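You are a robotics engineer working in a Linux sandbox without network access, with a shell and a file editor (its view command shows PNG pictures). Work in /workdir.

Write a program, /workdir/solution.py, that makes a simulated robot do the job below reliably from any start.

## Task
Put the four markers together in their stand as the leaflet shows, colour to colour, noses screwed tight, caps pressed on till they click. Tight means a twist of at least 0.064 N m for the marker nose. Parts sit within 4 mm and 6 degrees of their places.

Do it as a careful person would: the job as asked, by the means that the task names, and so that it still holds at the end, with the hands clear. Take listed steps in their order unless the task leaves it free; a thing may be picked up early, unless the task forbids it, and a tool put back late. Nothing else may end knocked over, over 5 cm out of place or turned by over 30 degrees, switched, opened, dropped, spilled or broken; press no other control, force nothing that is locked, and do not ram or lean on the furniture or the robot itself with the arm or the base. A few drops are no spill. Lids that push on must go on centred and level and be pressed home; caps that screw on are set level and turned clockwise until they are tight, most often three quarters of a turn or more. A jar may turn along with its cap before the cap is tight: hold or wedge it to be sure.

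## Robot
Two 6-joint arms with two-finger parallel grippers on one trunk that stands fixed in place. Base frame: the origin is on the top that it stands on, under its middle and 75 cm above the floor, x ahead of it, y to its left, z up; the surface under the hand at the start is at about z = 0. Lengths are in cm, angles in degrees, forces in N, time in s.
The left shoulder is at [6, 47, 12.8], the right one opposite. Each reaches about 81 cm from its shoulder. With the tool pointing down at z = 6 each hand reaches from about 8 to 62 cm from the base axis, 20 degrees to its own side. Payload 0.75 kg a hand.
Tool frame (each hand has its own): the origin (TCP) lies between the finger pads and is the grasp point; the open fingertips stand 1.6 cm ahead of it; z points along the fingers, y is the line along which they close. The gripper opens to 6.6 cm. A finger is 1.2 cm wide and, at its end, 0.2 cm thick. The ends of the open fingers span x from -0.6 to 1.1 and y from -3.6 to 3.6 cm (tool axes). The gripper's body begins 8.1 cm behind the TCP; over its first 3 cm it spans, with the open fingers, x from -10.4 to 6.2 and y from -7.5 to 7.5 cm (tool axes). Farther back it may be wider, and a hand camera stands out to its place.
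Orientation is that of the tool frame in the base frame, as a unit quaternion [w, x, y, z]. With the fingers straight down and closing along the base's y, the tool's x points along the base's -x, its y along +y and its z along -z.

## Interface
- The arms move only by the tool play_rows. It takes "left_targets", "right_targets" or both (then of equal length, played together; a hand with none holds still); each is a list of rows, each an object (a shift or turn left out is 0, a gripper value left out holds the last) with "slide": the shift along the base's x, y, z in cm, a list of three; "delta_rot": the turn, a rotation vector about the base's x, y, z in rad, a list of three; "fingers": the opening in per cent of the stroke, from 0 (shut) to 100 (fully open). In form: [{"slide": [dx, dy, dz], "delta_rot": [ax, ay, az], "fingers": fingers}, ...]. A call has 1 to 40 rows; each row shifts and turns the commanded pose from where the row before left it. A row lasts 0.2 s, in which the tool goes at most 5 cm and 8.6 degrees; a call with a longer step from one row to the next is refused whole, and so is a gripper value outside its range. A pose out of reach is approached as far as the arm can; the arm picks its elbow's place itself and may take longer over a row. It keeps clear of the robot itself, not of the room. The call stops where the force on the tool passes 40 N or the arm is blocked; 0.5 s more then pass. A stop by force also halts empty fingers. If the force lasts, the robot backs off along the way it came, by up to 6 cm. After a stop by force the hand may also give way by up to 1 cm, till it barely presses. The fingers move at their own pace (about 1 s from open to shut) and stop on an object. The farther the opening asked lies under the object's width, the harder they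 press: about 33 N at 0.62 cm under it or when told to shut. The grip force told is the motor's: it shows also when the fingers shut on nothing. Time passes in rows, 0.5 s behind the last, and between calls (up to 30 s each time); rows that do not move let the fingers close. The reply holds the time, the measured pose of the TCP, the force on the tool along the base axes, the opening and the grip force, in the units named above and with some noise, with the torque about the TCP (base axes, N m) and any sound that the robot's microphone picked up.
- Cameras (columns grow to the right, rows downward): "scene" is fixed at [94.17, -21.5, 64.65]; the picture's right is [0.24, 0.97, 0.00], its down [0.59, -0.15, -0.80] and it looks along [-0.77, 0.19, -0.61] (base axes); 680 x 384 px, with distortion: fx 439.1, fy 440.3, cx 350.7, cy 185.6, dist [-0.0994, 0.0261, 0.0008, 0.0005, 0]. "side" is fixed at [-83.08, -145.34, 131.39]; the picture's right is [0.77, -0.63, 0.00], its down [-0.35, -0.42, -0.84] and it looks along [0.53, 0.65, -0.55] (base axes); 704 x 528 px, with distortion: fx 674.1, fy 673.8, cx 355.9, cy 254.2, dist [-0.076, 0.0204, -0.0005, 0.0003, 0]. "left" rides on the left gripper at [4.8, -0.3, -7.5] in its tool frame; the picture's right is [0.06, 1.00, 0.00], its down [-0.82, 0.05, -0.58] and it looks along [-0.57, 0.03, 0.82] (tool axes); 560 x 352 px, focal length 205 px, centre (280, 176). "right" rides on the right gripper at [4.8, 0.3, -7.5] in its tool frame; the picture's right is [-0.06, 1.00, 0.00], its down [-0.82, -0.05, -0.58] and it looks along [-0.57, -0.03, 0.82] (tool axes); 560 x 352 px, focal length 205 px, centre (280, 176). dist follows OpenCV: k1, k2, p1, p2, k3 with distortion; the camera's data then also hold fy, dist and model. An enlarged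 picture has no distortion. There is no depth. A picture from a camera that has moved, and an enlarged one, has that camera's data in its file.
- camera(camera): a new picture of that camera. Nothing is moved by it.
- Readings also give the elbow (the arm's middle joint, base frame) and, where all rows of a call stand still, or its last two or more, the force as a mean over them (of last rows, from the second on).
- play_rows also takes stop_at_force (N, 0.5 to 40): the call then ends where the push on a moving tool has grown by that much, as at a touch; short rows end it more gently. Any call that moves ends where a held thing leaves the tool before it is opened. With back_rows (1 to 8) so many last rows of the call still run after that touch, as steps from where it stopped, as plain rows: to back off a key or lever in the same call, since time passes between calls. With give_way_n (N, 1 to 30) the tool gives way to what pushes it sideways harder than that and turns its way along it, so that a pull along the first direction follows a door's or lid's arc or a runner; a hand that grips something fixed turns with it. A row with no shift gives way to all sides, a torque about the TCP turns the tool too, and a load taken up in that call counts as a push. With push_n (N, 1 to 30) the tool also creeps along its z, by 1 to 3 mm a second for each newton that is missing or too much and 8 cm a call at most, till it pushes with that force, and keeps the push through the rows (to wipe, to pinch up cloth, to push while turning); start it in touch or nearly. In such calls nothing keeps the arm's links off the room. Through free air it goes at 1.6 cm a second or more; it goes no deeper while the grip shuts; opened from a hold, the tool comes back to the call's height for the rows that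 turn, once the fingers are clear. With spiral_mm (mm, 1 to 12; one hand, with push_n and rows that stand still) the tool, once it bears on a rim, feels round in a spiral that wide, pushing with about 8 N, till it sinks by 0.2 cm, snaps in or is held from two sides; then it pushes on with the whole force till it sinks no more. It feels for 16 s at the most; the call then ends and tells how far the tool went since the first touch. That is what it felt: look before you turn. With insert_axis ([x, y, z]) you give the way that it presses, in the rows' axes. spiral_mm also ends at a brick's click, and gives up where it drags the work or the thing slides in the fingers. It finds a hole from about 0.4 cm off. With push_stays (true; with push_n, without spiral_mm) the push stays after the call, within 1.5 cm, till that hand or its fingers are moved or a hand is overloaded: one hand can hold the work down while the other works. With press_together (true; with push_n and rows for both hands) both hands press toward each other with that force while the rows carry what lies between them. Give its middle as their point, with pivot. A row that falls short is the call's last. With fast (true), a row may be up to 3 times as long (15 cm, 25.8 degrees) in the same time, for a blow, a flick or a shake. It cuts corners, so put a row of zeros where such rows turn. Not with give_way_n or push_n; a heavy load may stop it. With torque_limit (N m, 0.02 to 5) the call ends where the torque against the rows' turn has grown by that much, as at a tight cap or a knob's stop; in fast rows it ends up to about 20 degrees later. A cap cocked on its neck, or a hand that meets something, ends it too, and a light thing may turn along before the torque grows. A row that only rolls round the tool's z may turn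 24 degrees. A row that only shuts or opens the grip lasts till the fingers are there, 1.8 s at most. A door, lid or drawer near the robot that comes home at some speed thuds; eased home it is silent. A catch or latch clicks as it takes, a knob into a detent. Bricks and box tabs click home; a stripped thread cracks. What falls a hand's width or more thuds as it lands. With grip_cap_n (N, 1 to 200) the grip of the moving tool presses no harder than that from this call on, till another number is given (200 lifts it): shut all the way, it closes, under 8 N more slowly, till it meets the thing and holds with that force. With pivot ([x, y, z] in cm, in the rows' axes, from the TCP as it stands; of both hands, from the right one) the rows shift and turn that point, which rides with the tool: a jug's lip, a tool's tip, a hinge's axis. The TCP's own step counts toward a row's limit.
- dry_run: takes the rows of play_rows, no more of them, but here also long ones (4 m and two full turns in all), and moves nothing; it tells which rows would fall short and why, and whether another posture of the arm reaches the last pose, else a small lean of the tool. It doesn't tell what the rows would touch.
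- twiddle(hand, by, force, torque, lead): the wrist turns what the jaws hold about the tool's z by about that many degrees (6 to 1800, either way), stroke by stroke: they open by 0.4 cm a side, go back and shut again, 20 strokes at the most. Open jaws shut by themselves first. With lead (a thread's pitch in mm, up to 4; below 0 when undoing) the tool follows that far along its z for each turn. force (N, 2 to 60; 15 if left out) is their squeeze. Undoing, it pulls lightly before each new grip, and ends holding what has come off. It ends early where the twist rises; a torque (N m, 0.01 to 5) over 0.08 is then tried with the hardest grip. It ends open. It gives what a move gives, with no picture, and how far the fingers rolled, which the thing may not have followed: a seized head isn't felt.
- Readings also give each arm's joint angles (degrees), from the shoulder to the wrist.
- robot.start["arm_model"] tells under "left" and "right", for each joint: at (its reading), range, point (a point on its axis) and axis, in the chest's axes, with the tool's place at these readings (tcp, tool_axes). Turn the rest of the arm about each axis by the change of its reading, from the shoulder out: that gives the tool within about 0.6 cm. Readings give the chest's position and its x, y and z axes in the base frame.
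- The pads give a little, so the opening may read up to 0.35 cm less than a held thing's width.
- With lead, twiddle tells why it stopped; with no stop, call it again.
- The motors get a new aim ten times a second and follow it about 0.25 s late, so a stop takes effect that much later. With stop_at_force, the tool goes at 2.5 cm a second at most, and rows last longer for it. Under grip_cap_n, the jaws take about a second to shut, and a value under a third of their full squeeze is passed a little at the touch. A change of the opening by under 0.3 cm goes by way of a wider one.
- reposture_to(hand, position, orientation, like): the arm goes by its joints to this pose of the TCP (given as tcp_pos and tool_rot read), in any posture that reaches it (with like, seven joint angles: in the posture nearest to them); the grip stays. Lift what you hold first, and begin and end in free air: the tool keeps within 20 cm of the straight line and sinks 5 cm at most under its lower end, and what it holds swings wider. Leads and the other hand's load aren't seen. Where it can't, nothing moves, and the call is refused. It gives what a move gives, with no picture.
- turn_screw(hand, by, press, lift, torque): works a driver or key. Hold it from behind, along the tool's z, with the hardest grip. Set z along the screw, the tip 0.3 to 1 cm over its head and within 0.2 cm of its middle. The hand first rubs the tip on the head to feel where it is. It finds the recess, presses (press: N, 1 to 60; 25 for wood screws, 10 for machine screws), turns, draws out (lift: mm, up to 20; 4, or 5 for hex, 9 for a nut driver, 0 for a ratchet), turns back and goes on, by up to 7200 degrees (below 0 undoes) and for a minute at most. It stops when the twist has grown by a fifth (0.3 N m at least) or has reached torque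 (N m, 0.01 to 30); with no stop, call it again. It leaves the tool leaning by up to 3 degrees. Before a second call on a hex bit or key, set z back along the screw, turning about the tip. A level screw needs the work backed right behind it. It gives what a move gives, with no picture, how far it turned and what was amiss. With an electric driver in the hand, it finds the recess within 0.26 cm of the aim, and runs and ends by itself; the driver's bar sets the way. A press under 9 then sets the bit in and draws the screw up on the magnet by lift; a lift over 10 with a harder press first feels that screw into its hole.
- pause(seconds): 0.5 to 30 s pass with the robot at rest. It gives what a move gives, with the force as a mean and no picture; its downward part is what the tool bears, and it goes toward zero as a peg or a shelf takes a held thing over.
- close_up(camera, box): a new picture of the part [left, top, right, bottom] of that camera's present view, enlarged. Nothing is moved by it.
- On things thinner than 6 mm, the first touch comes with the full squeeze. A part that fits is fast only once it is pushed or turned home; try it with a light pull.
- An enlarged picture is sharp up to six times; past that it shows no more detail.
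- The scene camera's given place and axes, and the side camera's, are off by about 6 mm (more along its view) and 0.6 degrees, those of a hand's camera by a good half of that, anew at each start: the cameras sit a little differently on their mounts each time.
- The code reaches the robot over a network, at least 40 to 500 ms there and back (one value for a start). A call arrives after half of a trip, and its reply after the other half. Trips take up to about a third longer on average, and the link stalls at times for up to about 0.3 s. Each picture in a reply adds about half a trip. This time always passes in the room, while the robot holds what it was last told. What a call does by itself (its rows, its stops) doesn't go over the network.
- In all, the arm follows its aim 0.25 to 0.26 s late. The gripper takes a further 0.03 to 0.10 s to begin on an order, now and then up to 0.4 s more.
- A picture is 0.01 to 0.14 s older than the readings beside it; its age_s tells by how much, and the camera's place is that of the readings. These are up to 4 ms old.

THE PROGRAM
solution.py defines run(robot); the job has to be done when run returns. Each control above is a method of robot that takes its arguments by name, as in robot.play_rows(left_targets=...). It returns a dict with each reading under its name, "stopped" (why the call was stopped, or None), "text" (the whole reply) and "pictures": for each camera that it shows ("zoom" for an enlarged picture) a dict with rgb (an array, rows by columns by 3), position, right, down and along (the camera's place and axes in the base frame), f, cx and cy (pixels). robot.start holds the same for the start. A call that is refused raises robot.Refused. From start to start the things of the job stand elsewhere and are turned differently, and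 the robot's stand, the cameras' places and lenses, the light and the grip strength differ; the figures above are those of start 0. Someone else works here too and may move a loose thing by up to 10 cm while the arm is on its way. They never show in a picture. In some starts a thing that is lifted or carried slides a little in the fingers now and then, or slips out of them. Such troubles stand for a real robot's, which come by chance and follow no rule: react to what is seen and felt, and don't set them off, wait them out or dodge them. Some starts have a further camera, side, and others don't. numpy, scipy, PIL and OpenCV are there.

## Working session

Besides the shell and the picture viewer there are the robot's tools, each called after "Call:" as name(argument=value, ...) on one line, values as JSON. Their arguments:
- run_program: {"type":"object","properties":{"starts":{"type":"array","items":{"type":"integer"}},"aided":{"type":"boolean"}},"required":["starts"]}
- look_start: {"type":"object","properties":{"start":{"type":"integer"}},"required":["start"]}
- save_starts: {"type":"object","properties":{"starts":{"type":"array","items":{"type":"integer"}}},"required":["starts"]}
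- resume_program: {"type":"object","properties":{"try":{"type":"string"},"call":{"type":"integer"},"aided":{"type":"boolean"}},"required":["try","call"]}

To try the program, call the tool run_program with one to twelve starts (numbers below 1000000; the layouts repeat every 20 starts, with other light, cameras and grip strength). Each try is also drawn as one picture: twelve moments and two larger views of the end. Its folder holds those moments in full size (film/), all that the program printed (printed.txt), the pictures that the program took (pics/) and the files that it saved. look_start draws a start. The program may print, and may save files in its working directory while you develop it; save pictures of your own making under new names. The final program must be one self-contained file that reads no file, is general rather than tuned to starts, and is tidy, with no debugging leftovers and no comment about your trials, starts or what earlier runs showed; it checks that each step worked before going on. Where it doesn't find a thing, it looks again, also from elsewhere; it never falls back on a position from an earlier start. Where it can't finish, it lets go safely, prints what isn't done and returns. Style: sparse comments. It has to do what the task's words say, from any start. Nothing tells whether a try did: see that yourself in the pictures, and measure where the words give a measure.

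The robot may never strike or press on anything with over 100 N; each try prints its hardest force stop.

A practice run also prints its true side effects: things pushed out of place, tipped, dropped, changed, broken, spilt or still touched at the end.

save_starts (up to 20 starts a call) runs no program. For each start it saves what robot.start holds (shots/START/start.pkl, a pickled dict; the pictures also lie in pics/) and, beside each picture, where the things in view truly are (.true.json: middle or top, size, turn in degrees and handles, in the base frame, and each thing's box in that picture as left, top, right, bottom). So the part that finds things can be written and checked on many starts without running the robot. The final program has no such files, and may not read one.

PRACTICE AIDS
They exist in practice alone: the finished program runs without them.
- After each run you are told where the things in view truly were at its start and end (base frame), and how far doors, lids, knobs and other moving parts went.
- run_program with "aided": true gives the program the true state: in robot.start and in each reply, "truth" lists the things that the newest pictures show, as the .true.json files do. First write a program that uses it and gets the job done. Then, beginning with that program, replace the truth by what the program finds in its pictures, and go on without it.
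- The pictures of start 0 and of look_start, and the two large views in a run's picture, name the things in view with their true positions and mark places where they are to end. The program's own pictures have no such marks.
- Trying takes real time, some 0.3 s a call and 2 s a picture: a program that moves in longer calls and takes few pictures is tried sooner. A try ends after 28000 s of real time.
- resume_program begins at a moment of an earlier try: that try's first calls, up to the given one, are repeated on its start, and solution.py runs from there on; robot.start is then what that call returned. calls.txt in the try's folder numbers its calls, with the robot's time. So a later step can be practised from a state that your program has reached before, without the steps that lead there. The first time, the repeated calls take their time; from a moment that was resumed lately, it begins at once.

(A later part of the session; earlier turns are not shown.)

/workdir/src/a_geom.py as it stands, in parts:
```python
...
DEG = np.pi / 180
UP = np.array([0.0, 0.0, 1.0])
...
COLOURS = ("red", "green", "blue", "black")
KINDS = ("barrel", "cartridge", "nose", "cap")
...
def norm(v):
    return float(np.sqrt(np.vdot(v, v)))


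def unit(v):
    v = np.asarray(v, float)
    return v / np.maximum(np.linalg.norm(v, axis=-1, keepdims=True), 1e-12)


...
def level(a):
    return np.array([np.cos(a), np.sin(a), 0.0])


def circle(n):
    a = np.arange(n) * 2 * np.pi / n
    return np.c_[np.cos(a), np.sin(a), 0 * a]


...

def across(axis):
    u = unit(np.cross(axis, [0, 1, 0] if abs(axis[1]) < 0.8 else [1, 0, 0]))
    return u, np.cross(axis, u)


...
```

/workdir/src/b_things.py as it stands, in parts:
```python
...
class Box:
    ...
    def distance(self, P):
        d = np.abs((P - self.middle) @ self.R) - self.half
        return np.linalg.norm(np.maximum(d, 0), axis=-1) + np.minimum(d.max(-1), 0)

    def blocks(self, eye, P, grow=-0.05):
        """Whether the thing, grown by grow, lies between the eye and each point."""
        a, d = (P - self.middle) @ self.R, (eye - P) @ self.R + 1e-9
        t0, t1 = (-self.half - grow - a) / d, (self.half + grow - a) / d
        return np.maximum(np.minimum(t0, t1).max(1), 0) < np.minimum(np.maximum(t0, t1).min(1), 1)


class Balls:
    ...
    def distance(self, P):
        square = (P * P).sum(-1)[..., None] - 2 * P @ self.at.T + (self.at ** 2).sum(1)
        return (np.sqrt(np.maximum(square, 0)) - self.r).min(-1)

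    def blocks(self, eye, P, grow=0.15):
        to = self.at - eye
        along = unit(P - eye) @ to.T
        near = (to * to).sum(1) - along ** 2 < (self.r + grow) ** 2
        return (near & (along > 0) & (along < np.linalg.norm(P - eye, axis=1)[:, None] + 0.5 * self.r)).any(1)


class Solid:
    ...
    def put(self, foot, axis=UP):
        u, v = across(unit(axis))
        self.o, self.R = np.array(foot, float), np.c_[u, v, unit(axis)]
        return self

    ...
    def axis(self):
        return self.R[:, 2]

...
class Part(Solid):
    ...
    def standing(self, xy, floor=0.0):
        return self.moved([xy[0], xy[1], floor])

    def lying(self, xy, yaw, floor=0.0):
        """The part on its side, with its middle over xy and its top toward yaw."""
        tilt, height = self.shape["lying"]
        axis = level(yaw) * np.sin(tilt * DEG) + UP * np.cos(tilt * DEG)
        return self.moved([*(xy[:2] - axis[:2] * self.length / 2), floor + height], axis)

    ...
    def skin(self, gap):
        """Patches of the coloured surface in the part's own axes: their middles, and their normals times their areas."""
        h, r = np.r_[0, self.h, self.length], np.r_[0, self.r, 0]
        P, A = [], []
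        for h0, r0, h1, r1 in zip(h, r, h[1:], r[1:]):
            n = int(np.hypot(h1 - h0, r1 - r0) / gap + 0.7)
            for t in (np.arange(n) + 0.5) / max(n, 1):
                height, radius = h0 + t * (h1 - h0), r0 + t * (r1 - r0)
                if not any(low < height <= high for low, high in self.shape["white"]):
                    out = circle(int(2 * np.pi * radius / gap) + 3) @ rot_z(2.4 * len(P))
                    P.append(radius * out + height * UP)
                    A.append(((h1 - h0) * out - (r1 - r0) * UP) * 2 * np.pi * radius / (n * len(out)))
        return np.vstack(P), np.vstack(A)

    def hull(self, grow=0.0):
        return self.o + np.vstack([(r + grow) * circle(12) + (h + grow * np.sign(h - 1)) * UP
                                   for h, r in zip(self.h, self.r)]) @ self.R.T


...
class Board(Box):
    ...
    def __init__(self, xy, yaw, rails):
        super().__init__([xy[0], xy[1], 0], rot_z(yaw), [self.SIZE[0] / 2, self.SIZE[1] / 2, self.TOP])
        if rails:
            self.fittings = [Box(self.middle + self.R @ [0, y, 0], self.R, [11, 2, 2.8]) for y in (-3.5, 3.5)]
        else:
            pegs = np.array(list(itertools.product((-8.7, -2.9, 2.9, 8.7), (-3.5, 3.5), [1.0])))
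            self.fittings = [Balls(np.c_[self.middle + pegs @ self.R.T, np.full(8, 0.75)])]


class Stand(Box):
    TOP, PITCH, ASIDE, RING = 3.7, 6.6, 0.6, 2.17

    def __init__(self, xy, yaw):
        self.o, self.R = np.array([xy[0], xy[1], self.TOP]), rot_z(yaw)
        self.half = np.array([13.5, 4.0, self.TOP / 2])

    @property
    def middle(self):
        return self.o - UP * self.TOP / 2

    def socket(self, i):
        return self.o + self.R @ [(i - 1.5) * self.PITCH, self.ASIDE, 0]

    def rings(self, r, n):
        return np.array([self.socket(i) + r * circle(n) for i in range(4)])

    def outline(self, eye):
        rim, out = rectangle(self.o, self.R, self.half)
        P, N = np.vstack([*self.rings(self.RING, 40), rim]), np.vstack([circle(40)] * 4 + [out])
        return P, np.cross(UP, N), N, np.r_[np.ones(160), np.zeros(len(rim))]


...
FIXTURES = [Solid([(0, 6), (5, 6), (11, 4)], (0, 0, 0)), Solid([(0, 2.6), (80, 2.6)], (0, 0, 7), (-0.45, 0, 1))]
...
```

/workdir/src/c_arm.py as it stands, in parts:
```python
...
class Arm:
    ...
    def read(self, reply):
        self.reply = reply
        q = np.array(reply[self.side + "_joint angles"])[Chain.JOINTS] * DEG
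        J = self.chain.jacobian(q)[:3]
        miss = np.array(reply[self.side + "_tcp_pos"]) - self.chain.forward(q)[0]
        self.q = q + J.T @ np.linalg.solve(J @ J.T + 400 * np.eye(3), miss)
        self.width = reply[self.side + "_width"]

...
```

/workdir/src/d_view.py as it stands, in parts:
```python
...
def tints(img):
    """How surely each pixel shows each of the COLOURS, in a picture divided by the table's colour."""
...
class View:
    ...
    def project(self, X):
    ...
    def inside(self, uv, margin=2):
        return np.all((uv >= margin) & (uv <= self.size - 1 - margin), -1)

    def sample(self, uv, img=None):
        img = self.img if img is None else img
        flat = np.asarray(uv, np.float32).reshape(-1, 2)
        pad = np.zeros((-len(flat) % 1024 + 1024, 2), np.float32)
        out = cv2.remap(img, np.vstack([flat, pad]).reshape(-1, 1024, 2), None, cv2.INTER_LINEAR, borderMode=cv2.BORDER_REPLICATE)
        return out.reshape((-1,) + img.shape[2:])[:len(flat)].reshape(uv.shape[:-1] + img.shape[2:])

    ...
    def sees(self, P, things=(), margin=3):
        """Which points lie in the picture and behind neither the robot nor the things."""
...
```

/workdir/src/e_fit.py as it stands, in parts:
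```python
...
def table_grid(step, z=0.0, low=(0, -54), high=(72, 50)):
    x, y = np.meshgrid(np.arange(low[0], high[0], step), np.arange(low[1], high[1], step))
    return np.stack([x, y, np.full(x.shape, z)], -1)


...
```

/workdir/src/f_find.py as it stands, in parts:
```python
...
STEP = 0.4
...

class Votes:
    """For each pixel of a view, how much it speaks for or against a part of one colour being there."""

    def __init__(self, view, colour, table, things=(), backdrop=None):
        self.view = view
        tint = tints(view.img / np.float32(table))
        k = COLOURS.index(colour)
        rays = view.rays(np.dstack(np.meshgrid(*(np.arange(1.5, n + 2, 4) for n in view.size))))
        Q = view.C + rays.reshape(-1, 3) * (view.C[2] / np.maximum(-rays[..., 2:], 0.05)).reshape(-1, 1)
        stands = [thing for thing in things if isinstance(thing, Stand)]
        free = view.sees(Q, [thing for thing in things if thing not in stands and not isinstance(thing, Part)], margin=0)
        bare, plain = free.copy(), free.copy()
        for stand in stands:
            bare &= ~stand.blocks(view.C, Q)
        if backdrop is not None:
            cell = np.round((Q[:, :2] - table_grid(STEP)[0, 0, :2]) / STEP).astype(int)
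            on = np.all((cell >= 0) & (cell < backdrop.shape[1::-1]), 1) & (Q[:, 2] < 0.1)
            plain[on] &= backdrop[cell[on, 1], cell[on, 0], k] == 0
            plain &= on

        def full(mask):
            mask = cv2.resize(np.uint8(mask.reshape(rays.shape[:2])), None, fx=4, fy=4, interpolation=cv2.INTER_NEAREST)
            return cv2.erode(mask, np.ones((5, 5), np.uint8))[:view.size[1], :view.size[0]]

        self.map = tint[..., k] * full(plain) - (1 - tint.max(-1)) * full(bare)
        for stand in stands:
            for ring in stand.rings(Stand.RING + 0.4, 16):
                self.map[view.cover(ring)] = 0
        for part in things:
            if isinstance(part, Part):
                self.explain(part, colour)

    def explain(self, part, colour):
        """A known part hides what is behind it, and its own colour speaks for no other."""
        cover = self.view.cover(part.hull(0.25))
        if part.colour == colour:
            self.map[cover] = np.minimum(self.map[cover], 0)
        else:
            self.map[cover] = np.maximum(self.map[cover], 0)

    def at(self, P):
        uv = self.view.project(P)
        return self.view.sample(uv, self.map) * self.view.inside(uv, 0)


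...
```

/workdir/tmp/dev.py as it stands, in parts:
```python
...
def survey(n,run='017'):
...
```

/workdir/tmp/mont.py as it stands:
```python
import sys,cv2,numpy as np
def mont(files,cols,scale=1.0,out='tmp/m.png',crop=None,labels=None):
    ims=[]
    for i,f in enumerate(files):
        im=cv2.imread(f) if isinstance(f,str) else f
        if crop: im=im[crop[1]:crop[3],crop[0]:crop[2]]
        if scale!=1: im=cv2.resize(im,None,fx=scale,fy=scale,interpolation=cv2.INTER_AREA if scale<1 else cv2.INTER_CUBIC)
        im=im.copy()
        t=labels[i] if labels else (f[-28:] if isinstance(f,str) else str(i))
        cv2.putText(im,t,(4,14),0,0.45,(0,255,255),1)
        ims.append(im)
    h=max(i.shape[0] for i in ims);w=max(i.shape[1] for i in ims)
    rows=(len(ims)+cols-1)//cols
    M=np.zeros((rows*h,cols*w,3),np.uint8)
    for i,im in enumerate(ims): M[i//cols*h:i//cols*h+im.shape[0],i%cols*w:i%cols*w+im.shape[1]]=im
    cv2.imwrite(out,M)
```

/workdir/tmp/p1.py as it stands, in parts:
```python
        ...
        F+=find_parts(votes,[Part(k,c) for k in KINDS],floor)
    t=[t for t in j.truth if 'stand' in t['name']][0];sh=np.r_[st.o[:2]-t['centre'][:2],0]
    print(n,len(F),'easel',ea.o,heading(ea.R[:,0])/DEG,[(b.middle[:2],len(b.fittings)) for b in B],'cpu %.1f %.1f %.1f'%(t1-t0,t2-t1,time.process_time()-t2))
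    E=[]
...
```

View /workdir/tmp/m.png

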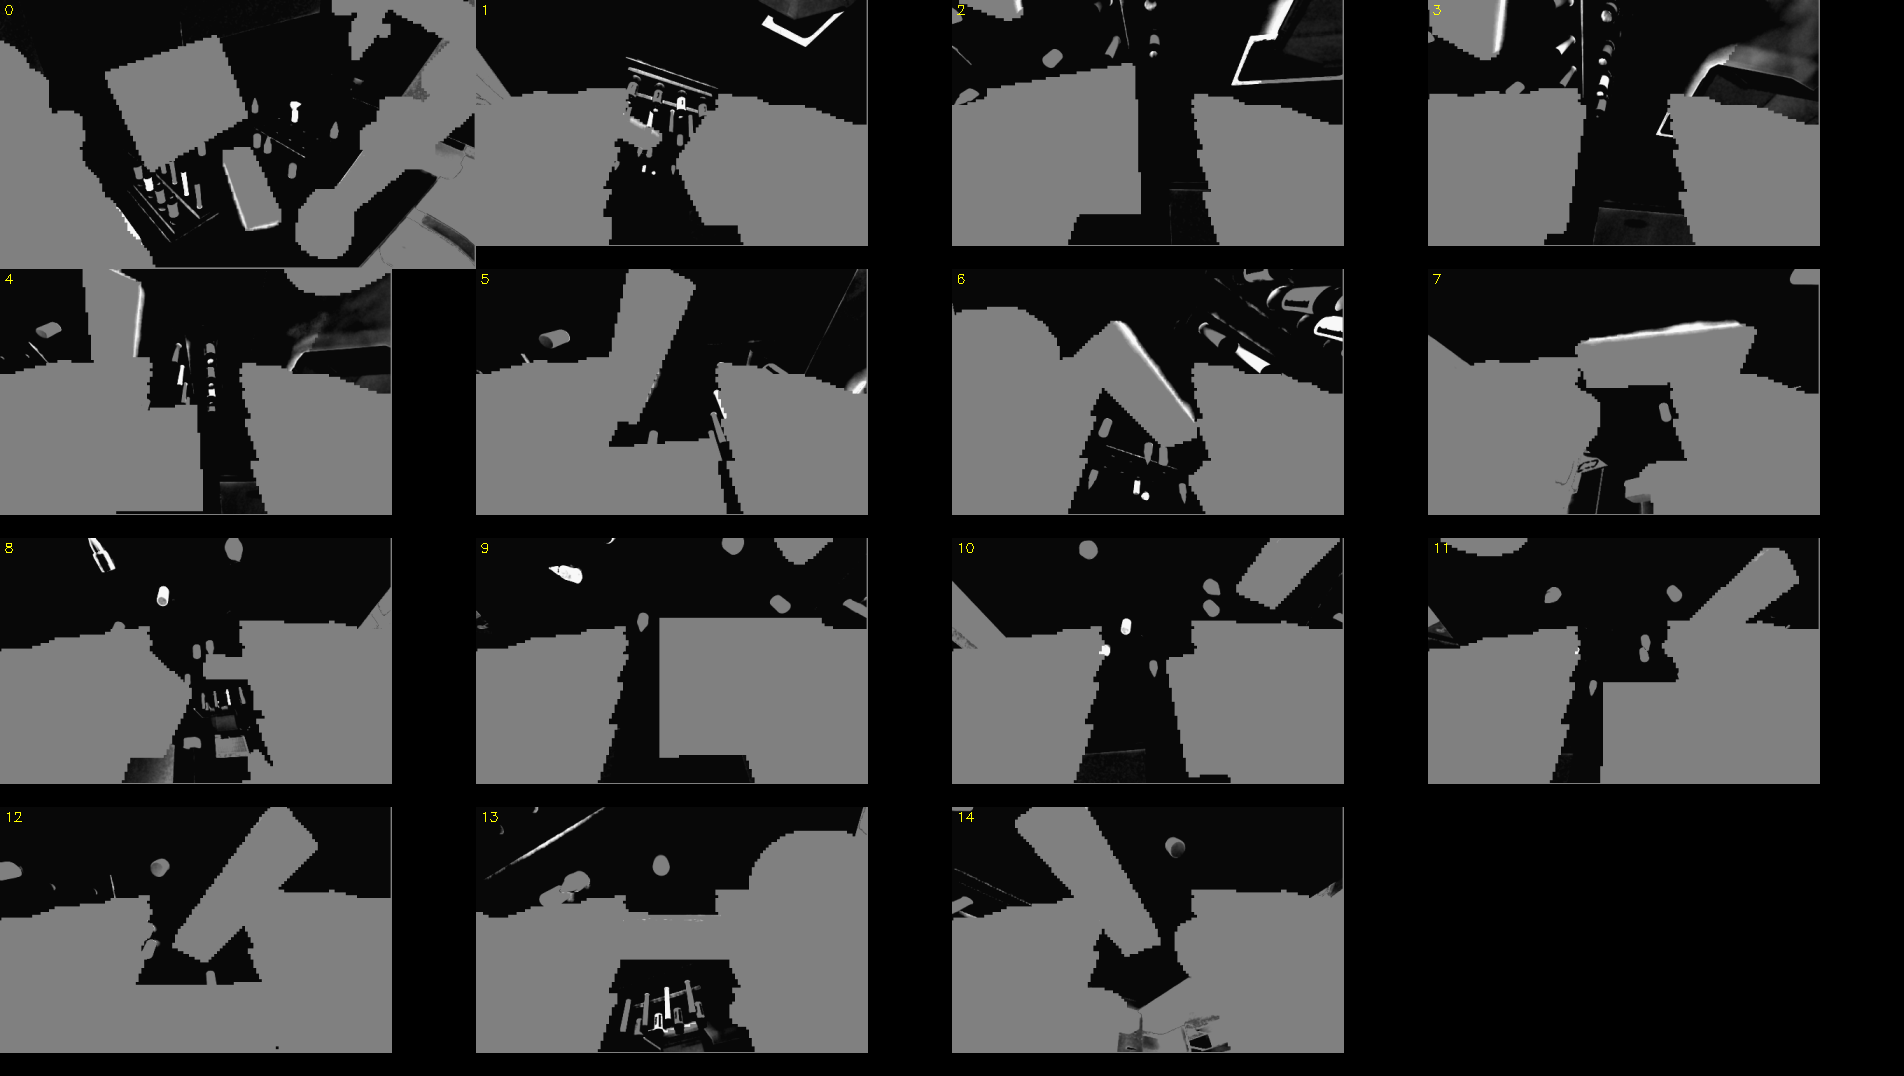

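```bash
cd /workdir && python3 - <<'E'
s=open('src/f_find.py').read()
a=s.index('class Votes:')
s=s[:a]+'''class Votes:
    """For each pixel of a view and each of the COLOURS, how much it speaks for or against a part being there."""

    def __init__(self, view, table, things=(), backdrop=None):
        self.view = view
        tint = cv2.morphologyEx(tints(view.img / np.float32(table)), cv2.MORPH_CLOSE, np.ones((3, 3), np.uint8))
        rays = view.rays(np.dstack(np.meshgrid(*(np.arange(1.5, n + 2, 4) for n in view.size))))
        Q = view.C + rays.reshape(-1, 3) * (view.C[2] / np.maximum(-rays[..., 2:], 0.02)).reshape(-1, 1)
        stands = [thing for thing in things if isinstance(thing, Stand)]
        bare = view.sees(Q, [thing for thing in things if thing not in stands and not isinstance(thing, Part)], margin=-4)
        plain = np.repeat(bare[:, None], 4, 1)
        if backdrop is not None:
            cell = np.round((Q[:, :2] - table_grid(STEP)[0, 0, :2]) / STEP).astype(int)
            on = np.all((cell >= 0) & (cell < backdrop.shape[1::-1]), 1)
            plain[on] &= backdrop[cell[on, 1], cell[on, 0]] == 0
            plain &= on[:, None]
            for stand in stands:
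                bare &= ~stand.blocks(view.C, Q)
        for stand in stands:
            on_top = stand.distance(view.C + (Q - view.C) * (1 - stand.TOP / view.C[2])) < 0.01
            plain[:, 3] &= on_top | ~stand.blocks(view.C, Q, 0.8)

        def full(mask):
            mask = cv2.resize(np.uint8(mask.reshape(*rays.shape[:2], -1)), None, fx=4, fy=4, interpolation=cv2.INTER_NEAREST)
            return np.atleast_3d(cv2.erode(mask, np.ones((5, 5), np.uint8)))[:view.size[1], :view.size[0]]

        votes = tint * full(plain) - (1 - np.minimum(tint.sum(-1, keepdims=True), 1)) * full(bare)
        self.maps = dict(zip(COLOURS, np.ascontiguousarray(np.int16(100 * votes).transpose(2, 0, 1))))
        for stand in stands:
            for colour, ring in zip(stand.colours, stand.rings(Stand.RING + 0.3, 16)):
                self.explain(ring, colour, "black")
        for part in things:
            if isinstance(part, Part):
                self.explain(part.hull(0.25), part.colour)

    def explain(self, hull, *colours):
        """A known thing's colours speak for no other part, and it may hide any."""
        cover = self.view.cover(hull)
        for colour, votes in self.maps.items():
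            votes[cover] = (np.minimum if colour in colours else np.maximum)(votes[cover], 0)

    def at(self, P, colour):
        uv = self.view.project(P)
        return self.view.sample(uv, self.maps[colour]) * self.view.inside(uv, 0) / 100


def tally(votes, poses, things=()):
    """For poses of one part: the votes over its outline in each view (in cm2), and their absolute sum."""
    P, A = poses[0].skin(0.5)
    o, R = np.array([p.o for p in poses]), np.array([p.R.T for p in poses])
    P, A = o[:, None] + P @ R, A @ R
    net, cast = np.zeros((2, len(votes), len(poses)))
    for k, vote in enumerate(votes):
        area = (A @ unit(vote.view.C - P.mean(1))[..., None])[..., 0]
        seen = area > 0
        if things:
            seen[seen] = vote.view.sees(P[seen], things)
        value = np.zeros(area.shape)
        value[seen] = area[seen] * vote.at(P[seen], poses[0].colour)
        net[k], cast[k] = value.sum(1), np.abs(value).sum(1)
    return net, cast


def judge(votes, part, things=()):
    """Support for the part's pose, counting its best view by half, and the share by which the votes agree."""
    net, cast = tally(votes, [part], things)
    return net.sum() - 0.5 * net.max(initial=0), net.sum() / max(cast.sum(), 1e-6)


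def place_part(votes, part, spot, floor, lying):
    """The best of the part's resting poses about the spot."""
    def pose(x, y, yaw):
        xy = np.array([x, y])
        return part.lying(xy, yaw, floor(xy)) if lying else part.standing(xy, floor(xy))

    def best(options):
        return options[tally(votes, [pose(*option) for option in options])[0].sum(0).argmax()]

    yaws = np.arange(0, 360, 20) * DEG if lying else [0]
    along = np.array([-0.25, 0, 0.25]) * part.length if lying else [0]
    x = best([np.r_[spot[:2] + t * level(yaw)[:2], yaw] for yaw in yaws for t in along])
    for step in (0.5, 0.5, 0.25, 0.25, 0.12):
        turns = np.array([-1, 0, 1]) * step * 2 / part.length if lying else [0]
        x = best([x + d for d in itertools.product((-step, 0, step), (-step, 0, step), turns)])
    return pose(*x)


def find_in_rack(votes, rack, wanted):
    """Those of the wanted barrels and cartridges that stand in the rack."""
    best = -np.inf, []
    for rows in itertools.permutations(KINDS[:2]):
        filled = [[Part(kind, None, foot) for foot in row] for kind, row in zip(rows, rack.slots)]
        found, total = [], 0
        for row in filled:
            table = {}
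            for k, slot in enumerate(row):
                others = [part for part in filled[0] + filled[1] if part is not slot] + rack.fittings
                for colour in COLOURS:
                    part = Part(slot.kind, colour, slot.o)
                    table[k, colour] = (*judge(votes, part, others), part)
            order = max(itertools.permutations(COLOURS), key=lambda order: sum(table[key][0] for key in enumerate(order)))
            for score, purity, part in (table[key] for key in enumerate(order)):
                if score > 1 and purity > 0.15 and (part.kind, part.colour) in wanted:
                    found.append(part)
                    total += score
        best = max(best, (total, found), key=lambda option: option[0])
    for vote, part in itertools.product(votes, best[1]):
        vote.explain(part.hull(0.4), part.colour)
    return best[1]


def find_loose(votes, colour, kinds, floor):
    """Parts of these kinds and this colour, standing or lying about, as far as the votes show them."""
    options = []
    for z in (1.6, 6.0)[:1 + bool(set(kinds) & set(KINDS[:2]))]:
        grid = table_grid(STEP, z)
        total = cv2.GaussianBlur(sum(vote.at(grid, colour) for vote in votes), (0, 0), 0.8)
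        peaks = (total >= cv2.dilate(total, np.ones((9, 9), np.uint8))) & (total > 0.6)
        for spot in grid[peaks][np.argsort(-total[peaks])[:len(kinds) + 2]]:
            near = [vote for vote in votes if np.abs(vote.at(spot + 2 * circle(6), colour)).max() > 0]
            for part in (Part(kind, colour) for kind in kinds):
                ways = ([False] if part.length > 7 else []) if z > 4 else [True] if part.length > 7 else [True, False]
                options += [place_part(near, part, spot, floor, lying) for lying in ways]
    found = []
    while options:
        (score, purity), part = max(((judge(votes, part), part) for part in options), key=lambda option: option[0])
        if score < 3:
            break
        options.remove(part)
        if purity > 0.3:
            found.append(part)
            options = [other for other in options if other.kind != part.kind]
            for vote in votes:
                vote.explain(part.hull(0.3), colour)
    return found


def ring_colours(views, tables, stand):
    shown = np.zeros((4, 4))
    for view in views:
        for k, ring in enumerate(stand.rings(1.8, 16)):
            seen = view.sees(ring, FIXTURES)
            shown[k] += tints(view.sample(view.project(ring[seen]))[None] / np.float32(tables[view.camera]))[0].sum(0)
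    return [COLOURS[k] for k in max(itertools.permutations(range(4)), key=lambda order: shown[range(4), order].sum())]
'''
open('src/f_find.py','w').write(s)
s=open('src/b_things.py').read()
old=s[s.index('        if rails:'):s.index('class Stand(')]
s=s.replace(old,'''        self.rails = rails
        self.slots = self.middle + np.array([[(x, y, self.TOP) for x in (-8.7, -2.9, 2.9, 8.7)] for y in (-3.5, 3.5)]) @ self.R.T
        if rails:
            self.fittings = [Box(row.mean(0), self.R, [11, 2, 2]) for row in self.slots]
        else:
            self.fittings = [Balls(np.c_[self.slots.reshape(-1, 3) + 0.2 * UP, np.full(8, 0.75)])]


''')
s=s.replace('''        self.half = np.array([13.5, 4.0, self.TOP / 2])
''','''        self.half = np.array([13.5, 4.0, self.TOP / 2])
        self.colours = []
''')
s=s.replace('''        """Patches of the coloured surface in the part's own axes: their middles, and their normals times their areas."""
''','''        """Patches of the coloured surface in the part's own axes: their middles, and their normals times their areas."""
        if gap in self.shape:
            return self.shape[gap]
''').replace('''        return np.vstack(P), np.vstack(A)
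''','''        return self.shape.setdefault(gap, (np.vstack(P), np.vstack(A)))
''')
open('src/b_things.py','w').write(s)
s=open('src/a_geom.py').read()
s=s.replace('''def across(axis):
    u = unit(np.cross(axis, [0, 1, 0] if abs(axis[1]) < 0.8 else [1, 0, 0]))
    return u, np.cross(axis, u)
''','''def frame_along(axis):
    """Axes whose third one is the given direction."""
    x, y, z = np.asarray(axis, float) / norm(axis)
    k = 1 / max(1 + z, 1e-9)
    return np.array([[1 - k * x * x, -k * x * y, x], [-k * x * y, 1 - k * y * y, y], [-x, -y, z]])
''')
open('src/a_geom.py','w').write(s)
s=open('src/b_things.py').read()
s=s.replace('''        u, v = across(unit(axis))
        self.o, self.R = np.array(foot, float), np.c_[u, v, unit(axis)]
''','''        self.o, self.R = np.array(foot, float), frame_along(axis)
''')
open('src/b_things.py','w').write(s)
s=open('tmp/p1.py').read()
a=s.index('    F=[]');b=s.index("    t=[t for t in j.truth if 'stand'")
s=s[:a]+'''    st.colours=ring_colours(V,tables,st)
    votes=[Votes(v,tables[v.camera],FIXTURES+[st,ea],bd) for v in V];v0=[copy.copy(v) for v in votes]
    for v in v0: v.maps={k:m.copy() for k,m in v.maps.items()}
    F=find_in_rack(votes,B[0],set(itertools.product(KINDS,COLOURS)));t3=time.process_time()
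    for c in COLOURS: F+=find_loose(votes,c,[k for k in KINDS if not any(p.kind==k and p.colour==c for p in F)],floor)
    t4=time.process_time();print(st.colours,[p.colour for p in F[:8]])
    F=[(p,*judge(v0,p,[q for q in F if q is not p]+B[0].fittings)) for p in F]
'''+s[b:]
s=s.replace("'cpu %.1f %.1f %.1f'%(t1-t0,t2-t1,time.process_time()-t2)","'cpu %.1f %.1f %.1f %.1f'%(t1-t0,t2-t1,t3-t2,t4-t3)")
open('tmp/p1.py','w').write(s)
E
grep -n "across" src/*; cd tmp && timeout 500 python3 p1.py
```

```text
['black', 'red', 'blue', 'green'] ['blue', 'red', 'blue', 'red', 'red', 'green', 'green', 'blue']
100 11 easel [52.83  3.78  0.7 ] 1.466087596895888 [(array([33.2, 25.6]), 2), (array([ 33.6, -21.2]), 1)] cpu 4.5 3.5 4.7 7.5
     green cap [ 47.85 -19.6    1.18] [-0.98  0.19  0.  ] 33 0.52
    med [ 0.13 24.44  0.71] min [0.01 4.37 0.2 ]
['black', 'red', 'blue', 'green'] ['blue', 'black', 'green', 'red', 'red', 'black', 'blue', 'red']
101 15 easel [50.84 -2.14  0.7 ] 6.542736404684768 [(array([33.2, 20.8]), 2), (array([ 33.6, -26. ]), 1)] cpu 3.9 3.5 7.3 4.7
     blue cartridge [-0.49 -0.04  0.  ] [0. 0. 1.] 0.0 -90.0 0 9 0.37
     black cartridge [-0.49 -0.04  0.  ] [0. 0. 1.] 0.0 -90.0 0 10 0.28
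     green cartridge [-0.49 -0.04  0.  ] [0. 0. 1.] 0.0 -90.0 0 15 0.41
     red cartridge [-0.49 -0.04  0.  ] [0. 0. 1.] 0.0 -90.0 0 26 0.71
     red barrel [-0.49 -0.04 -0.05] [0. 0. 1.] 0.0 -90.0 0 5 0.27
     black barrel [-0.49 -0.04 -0.05] [0. 0. 1.] 0.0 -90.0 0 2 0.12
     blue barrel [-0.49 -0.04 -0.05] [0. 0. 1.] 0.0 -90.0 0 9 0.37
     green cap [ 19.22 -10.52   2.  ] [0. 0. 1.] 42 0.76
     black nose [ 0.15  0.19 -0.03] [ 0.05 -0.95 -0.31] -87.06647947328015 42.0 108 24 0.69
    med [ 0.37 22.51  0.67] min [0.07 2.29 0.12]
['black', 'red', 'blue', 'green'] ['blue', 'black', 'green', 'red', 'red', 'red', 'red', 'green']
103 13 easel [53.84  8.33  0.7 ] -2.8095990552395653 [(array([38. , 30.4]), 2), (array([ 38.8, -16. ]), 1)] cpu 2.8 2.8 5.9 5.7
     blue cartridge [-0.45 -0.06  0.  ] [0. 0. 1.] 0.0 -90.0 0 11 0.42
     black cartridge [-0.45 -0.06  0.  ] [0. 0. 1.] 0.0 -90.0 0 9 0.36
     green cartridge [-0.45 -0.06  0.  ] [0. 0. 1.] 0.0 -90.0 0 3 0.17
     red cartridge [-0.45 -0.06  0.  ] [0. 0. 1.] 0.0 -90.0 0 12 0.63
     red barrel [-0.45 -0.06 -0.05] [0. 0. 1.] 0.0 -90.0 0 3 0.30
     red cap [0.18 0.04 0.08] [ 0.99 -0.12  0.  ] -7.16197243913529 -98.0 90 69 0.99
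     green cap [ 47.35 -25.33   2.  ] [0. 0. 1.] 31 0.66
     green nose [0.4  0.57 0.  ] [0. 0. 1.] 0.0 -82.0 0 21 0.56
     black nose [0.35 0.31 0.  ] [0. 0. 1.] 0.0 -121.0 0 22 0.63
    med [ 0.46 21.45  0.63] min [0.2  2.86 0.17]
['black', 'red', 'blue', 'green'] ['blue', 'black', 'red', 'red', 'blue', 'red', 'red', 'green']
104 13 easel [57.87  6.03  0.7 ] 1.232484590855365 [(array([38.4, 30.4]), 2), (array([ 39.2, -16.4]), 1)] cpu 3.5 3.1 7.6 7.6
     green cap [27.35 12.98  2.  ] [0. 0. 1.] 37 0.67
     blue nose [ 0.03  0.1  -0.03] [-0.95  0.04 -0.31] 177.7081688194767 46.0 108 36 0.96
    med [ 0.11 29.38  0.59] min [0.06 2.34 0.17]
['black', 'red', 'blue', 'green'] ['blue', 'black', 'green', 'red', 'red', 'blue', 'red', 'red']
106 14 easel [48.64 -1.22  0.7 ] -6.283326859900609 [(array([28.8, 20.4]), 2), (array([ 28.8, -26.4]), 1)] cpu 4.1 4.2 7.4 5.0
     green cap [33.85 -4.4   2.  ] [0. 0. 1.] 64 0.83
     blue nose [ 0.02 -0.13 -0.03] [-0.28 -0.91 -0.31] -107.06647947328018 -8.0 107 41 0.89
    med [ 0.13 28.31  0.7 ] min [0.05 2.3  0.21]
['black', 'red', 'blue', 'green'] ['blue', 'black', 'green', 'red', 'red', 'blue', 'red', 'red']
108 14 easel [57.86 -4.73  0.7 ] 2.1831065440896005 [(array([38.8, 20. ]), 2), (array([ 40.4, -26.8]), 1)] cpu 3.1 2.6 6.3 3.8
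     red cap [ 0.06 -0.49  0.  ] [0. 0. 1.] 0.0 63.0 0 59 0.93
     red nose [ 0.22 -0.44  0.  ] [0. 0. 1.] 0.0 -63.0 0 46 0.89
     green cap [ 43.08 -20.92   2.8 ] [0. 0. 1.] 51 0.77
     blue cap [-0.53 -0.14  0.  ] [0. 0. 1.] 0.0 77.0 0 38 0.88
     blue nose [-0.28 -0.39  0.  ] [0. 0. 1.] 0.0 35.0 0 29 0.64
     black cap [-0.41 -0.25  0.08] [-0.02 -1.    0.  ] -91.35211024345887 177.0 90 19 0.56
    med [ 0.4  22.28  0.64] min [ 0.24 -1.85 -0.01]
['black', 'red', 'blue', 'green'] ['blue', 'black', 'green', 'red', 'red', 'blue', 'red', 'red']
110 14 easel [57.56 -4.98  0.7 ] 12.70932699362968 [(array([38.8, 20.4]), 2), (array([ 38.8, -26.4]), 1)] cpu 2.2 2.2 5.6 4.4
     green cap [ 29.05 -34.9    2.  ] [0. 0. 1.] 13 0.35
    med [ 0.07 33.39  0.69] min [ 0.  -1.5  0. ]
['black', 'red', 'blue', 'green'] ['blue', 'black', 'green', 'red', 'red', 'blue', 'red', 'red']
112 14 easel [54.79 11.68  0.7 ] -2.9979934037527336 [(array([38. , 30.8]), 2), (array([ 38.8, -16.4]), 1)] cpu 3.1 3.3 6.0 6.1
     green cap [ 33.47 -17.05   2.8 ] [0. 0. 1.] 37 0.77
    med [ 0.18 19.48  0.73] min [0.07 2.46 0.22]
['black', 'red', 'blue', 'green'] ['blue', 'black', 'green', 'red', 'red', 'red', 'red', 'green']
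114 13 easel [49.77  9.65  0.7 ] -1.2116363950872793 [(array([33.2, 30.4]), 2), (array([ 33.2, -16.8]), 1)] cpu 3.0 3.2 6.7 5.1
     green cap [ 44.   -12.25   2.8 ] [0. 0. 1.] 35 0.59
     blue nose [-0.17  0.43  0.  ] [0. 0. 1.] 0.0 50.0 0 42 0.74
     blue cap [0.03 0.06 0.08] [-0.5  -0.87  0.  ] -120.00000000000001 -32.0 90 41 0.88
     black nose [-0.05  0.08 -0.03] [-0.94 -0.13 -0.31] -172.0321136977473 -127.0 108 38 0.79
    med [ 0.27 35.19  0.68] min [0.08 3.   0.17]
['black', 'red', 'blue', 'green'] ['blue', 'black', 'green', 'red', 'red', 'blue', 'red', 'red']
117 14 easel [54.54  1.33  0.7 ] 0.5258958938072292 [(array([39.2, 20.4]), 2), (array([ 38.8, -26. ]), 1)] cpu 2.8 2.7 6.9 5.0
     green cap [ 26.4 -40.9   2. ] [0. 0. 1.] 21 0.51
     blue cap [ 0.14 -0.11 -0.02] [0.98 0.18 0.  ] 10.599719209920229 102.0 90 58 0.85
    med [ 0.18 28.61  0.63] min [ 0.04 -2.87 -0.06]
['black', 'red', 'blue', 'green'] ['blue', 'black', 'green', 'red', 'red', 'blue', 'red', 'red']
118 14 easel [46.73  1.07  0.7 ] 0.2213923413067232 [(array([28.8, 25.2]), 2), (array([ 28.8, -21.2]), 1)] cpu 3.5 2.7 6.8 6.6
     green cap [ 35.88 -40.25   2.  ] [0. 0. 1.] 13 0.50
     blue cap [0.04 0.09 0.08] [ 0.02 -1.    0.  ] -89.11380189251433 -178.0 90 36 0.93
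    med [ 0.13 23.71  0.69] min [0.03 4.18 0.22]
['black', 'red', 'blue', 'green'] ['blue', 'black', 'green', 'red', 'red', 'blue', 'red', 'red']
119 14 easel [46.88  4.54  0.7 ] -3.8080425738232946 [(array([29.2, 25.2]), 2), (array([ 26.4, -22.8]), 1)] cpu 2.8 2.5 4.8 5.3
     green cap [  4.73 -14.35   2.  ] [0. 0. 1.] 9 0.91
    med [ 0.15 24.36  0.7 ] min [0.05 6.01 0.32]
```

```bash
cd /workdir/tmp && cat > p3.py <<'E'
from dev import *
NAME={'marker barrel':'barrel','ink cartridge':'cartridge','marker nose':'nose','nib cap':'cap'}
M=[]
for n in (104,100):
    j,V=survey(n);st=j.stand
    t=[t for t in j.truth if 'stand' in t['name']][0];sh=np.r_[st.o[:2]-t['centre'][:2],0]
    parts=[Part(NAME[t['name']],'',np.r_[t['centre'][:2],.8]+sh) for t in j.truth if NAME.get(t['name']) in KINDS[:2]]
    c=np.mean([p.middle for p in parts],0)
    for v in [V[i] for i in (2,3,4,5,7,14)]:
        u=v.project(c);im=np.clip(v.img[...,::-1]*1.2,0,255).astype(np.uint8)
        im=cv2.resize(im,None,fx=2,fy=2,interpolation=cv2.INTER_CUBIC)
        for p in parts:
            for h in(3.87,7.85,9.5):
                cv2.circle(im,tuple(np.clip((v.project(p.at(h))*2+.5),-1e4,1e4).round().astype(int).tolist()),1,(0,255,255),-1)
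        M.append(cv2.getRectSubPix(im,(440,400),(float(np.clip(u[0]*2,220,900)),float(np.clip(u[1]*2,200,504)))))
mont(M,4,1,'m.png')
E
timeout 100 python3 p3.py
```

```text
(no output)
```

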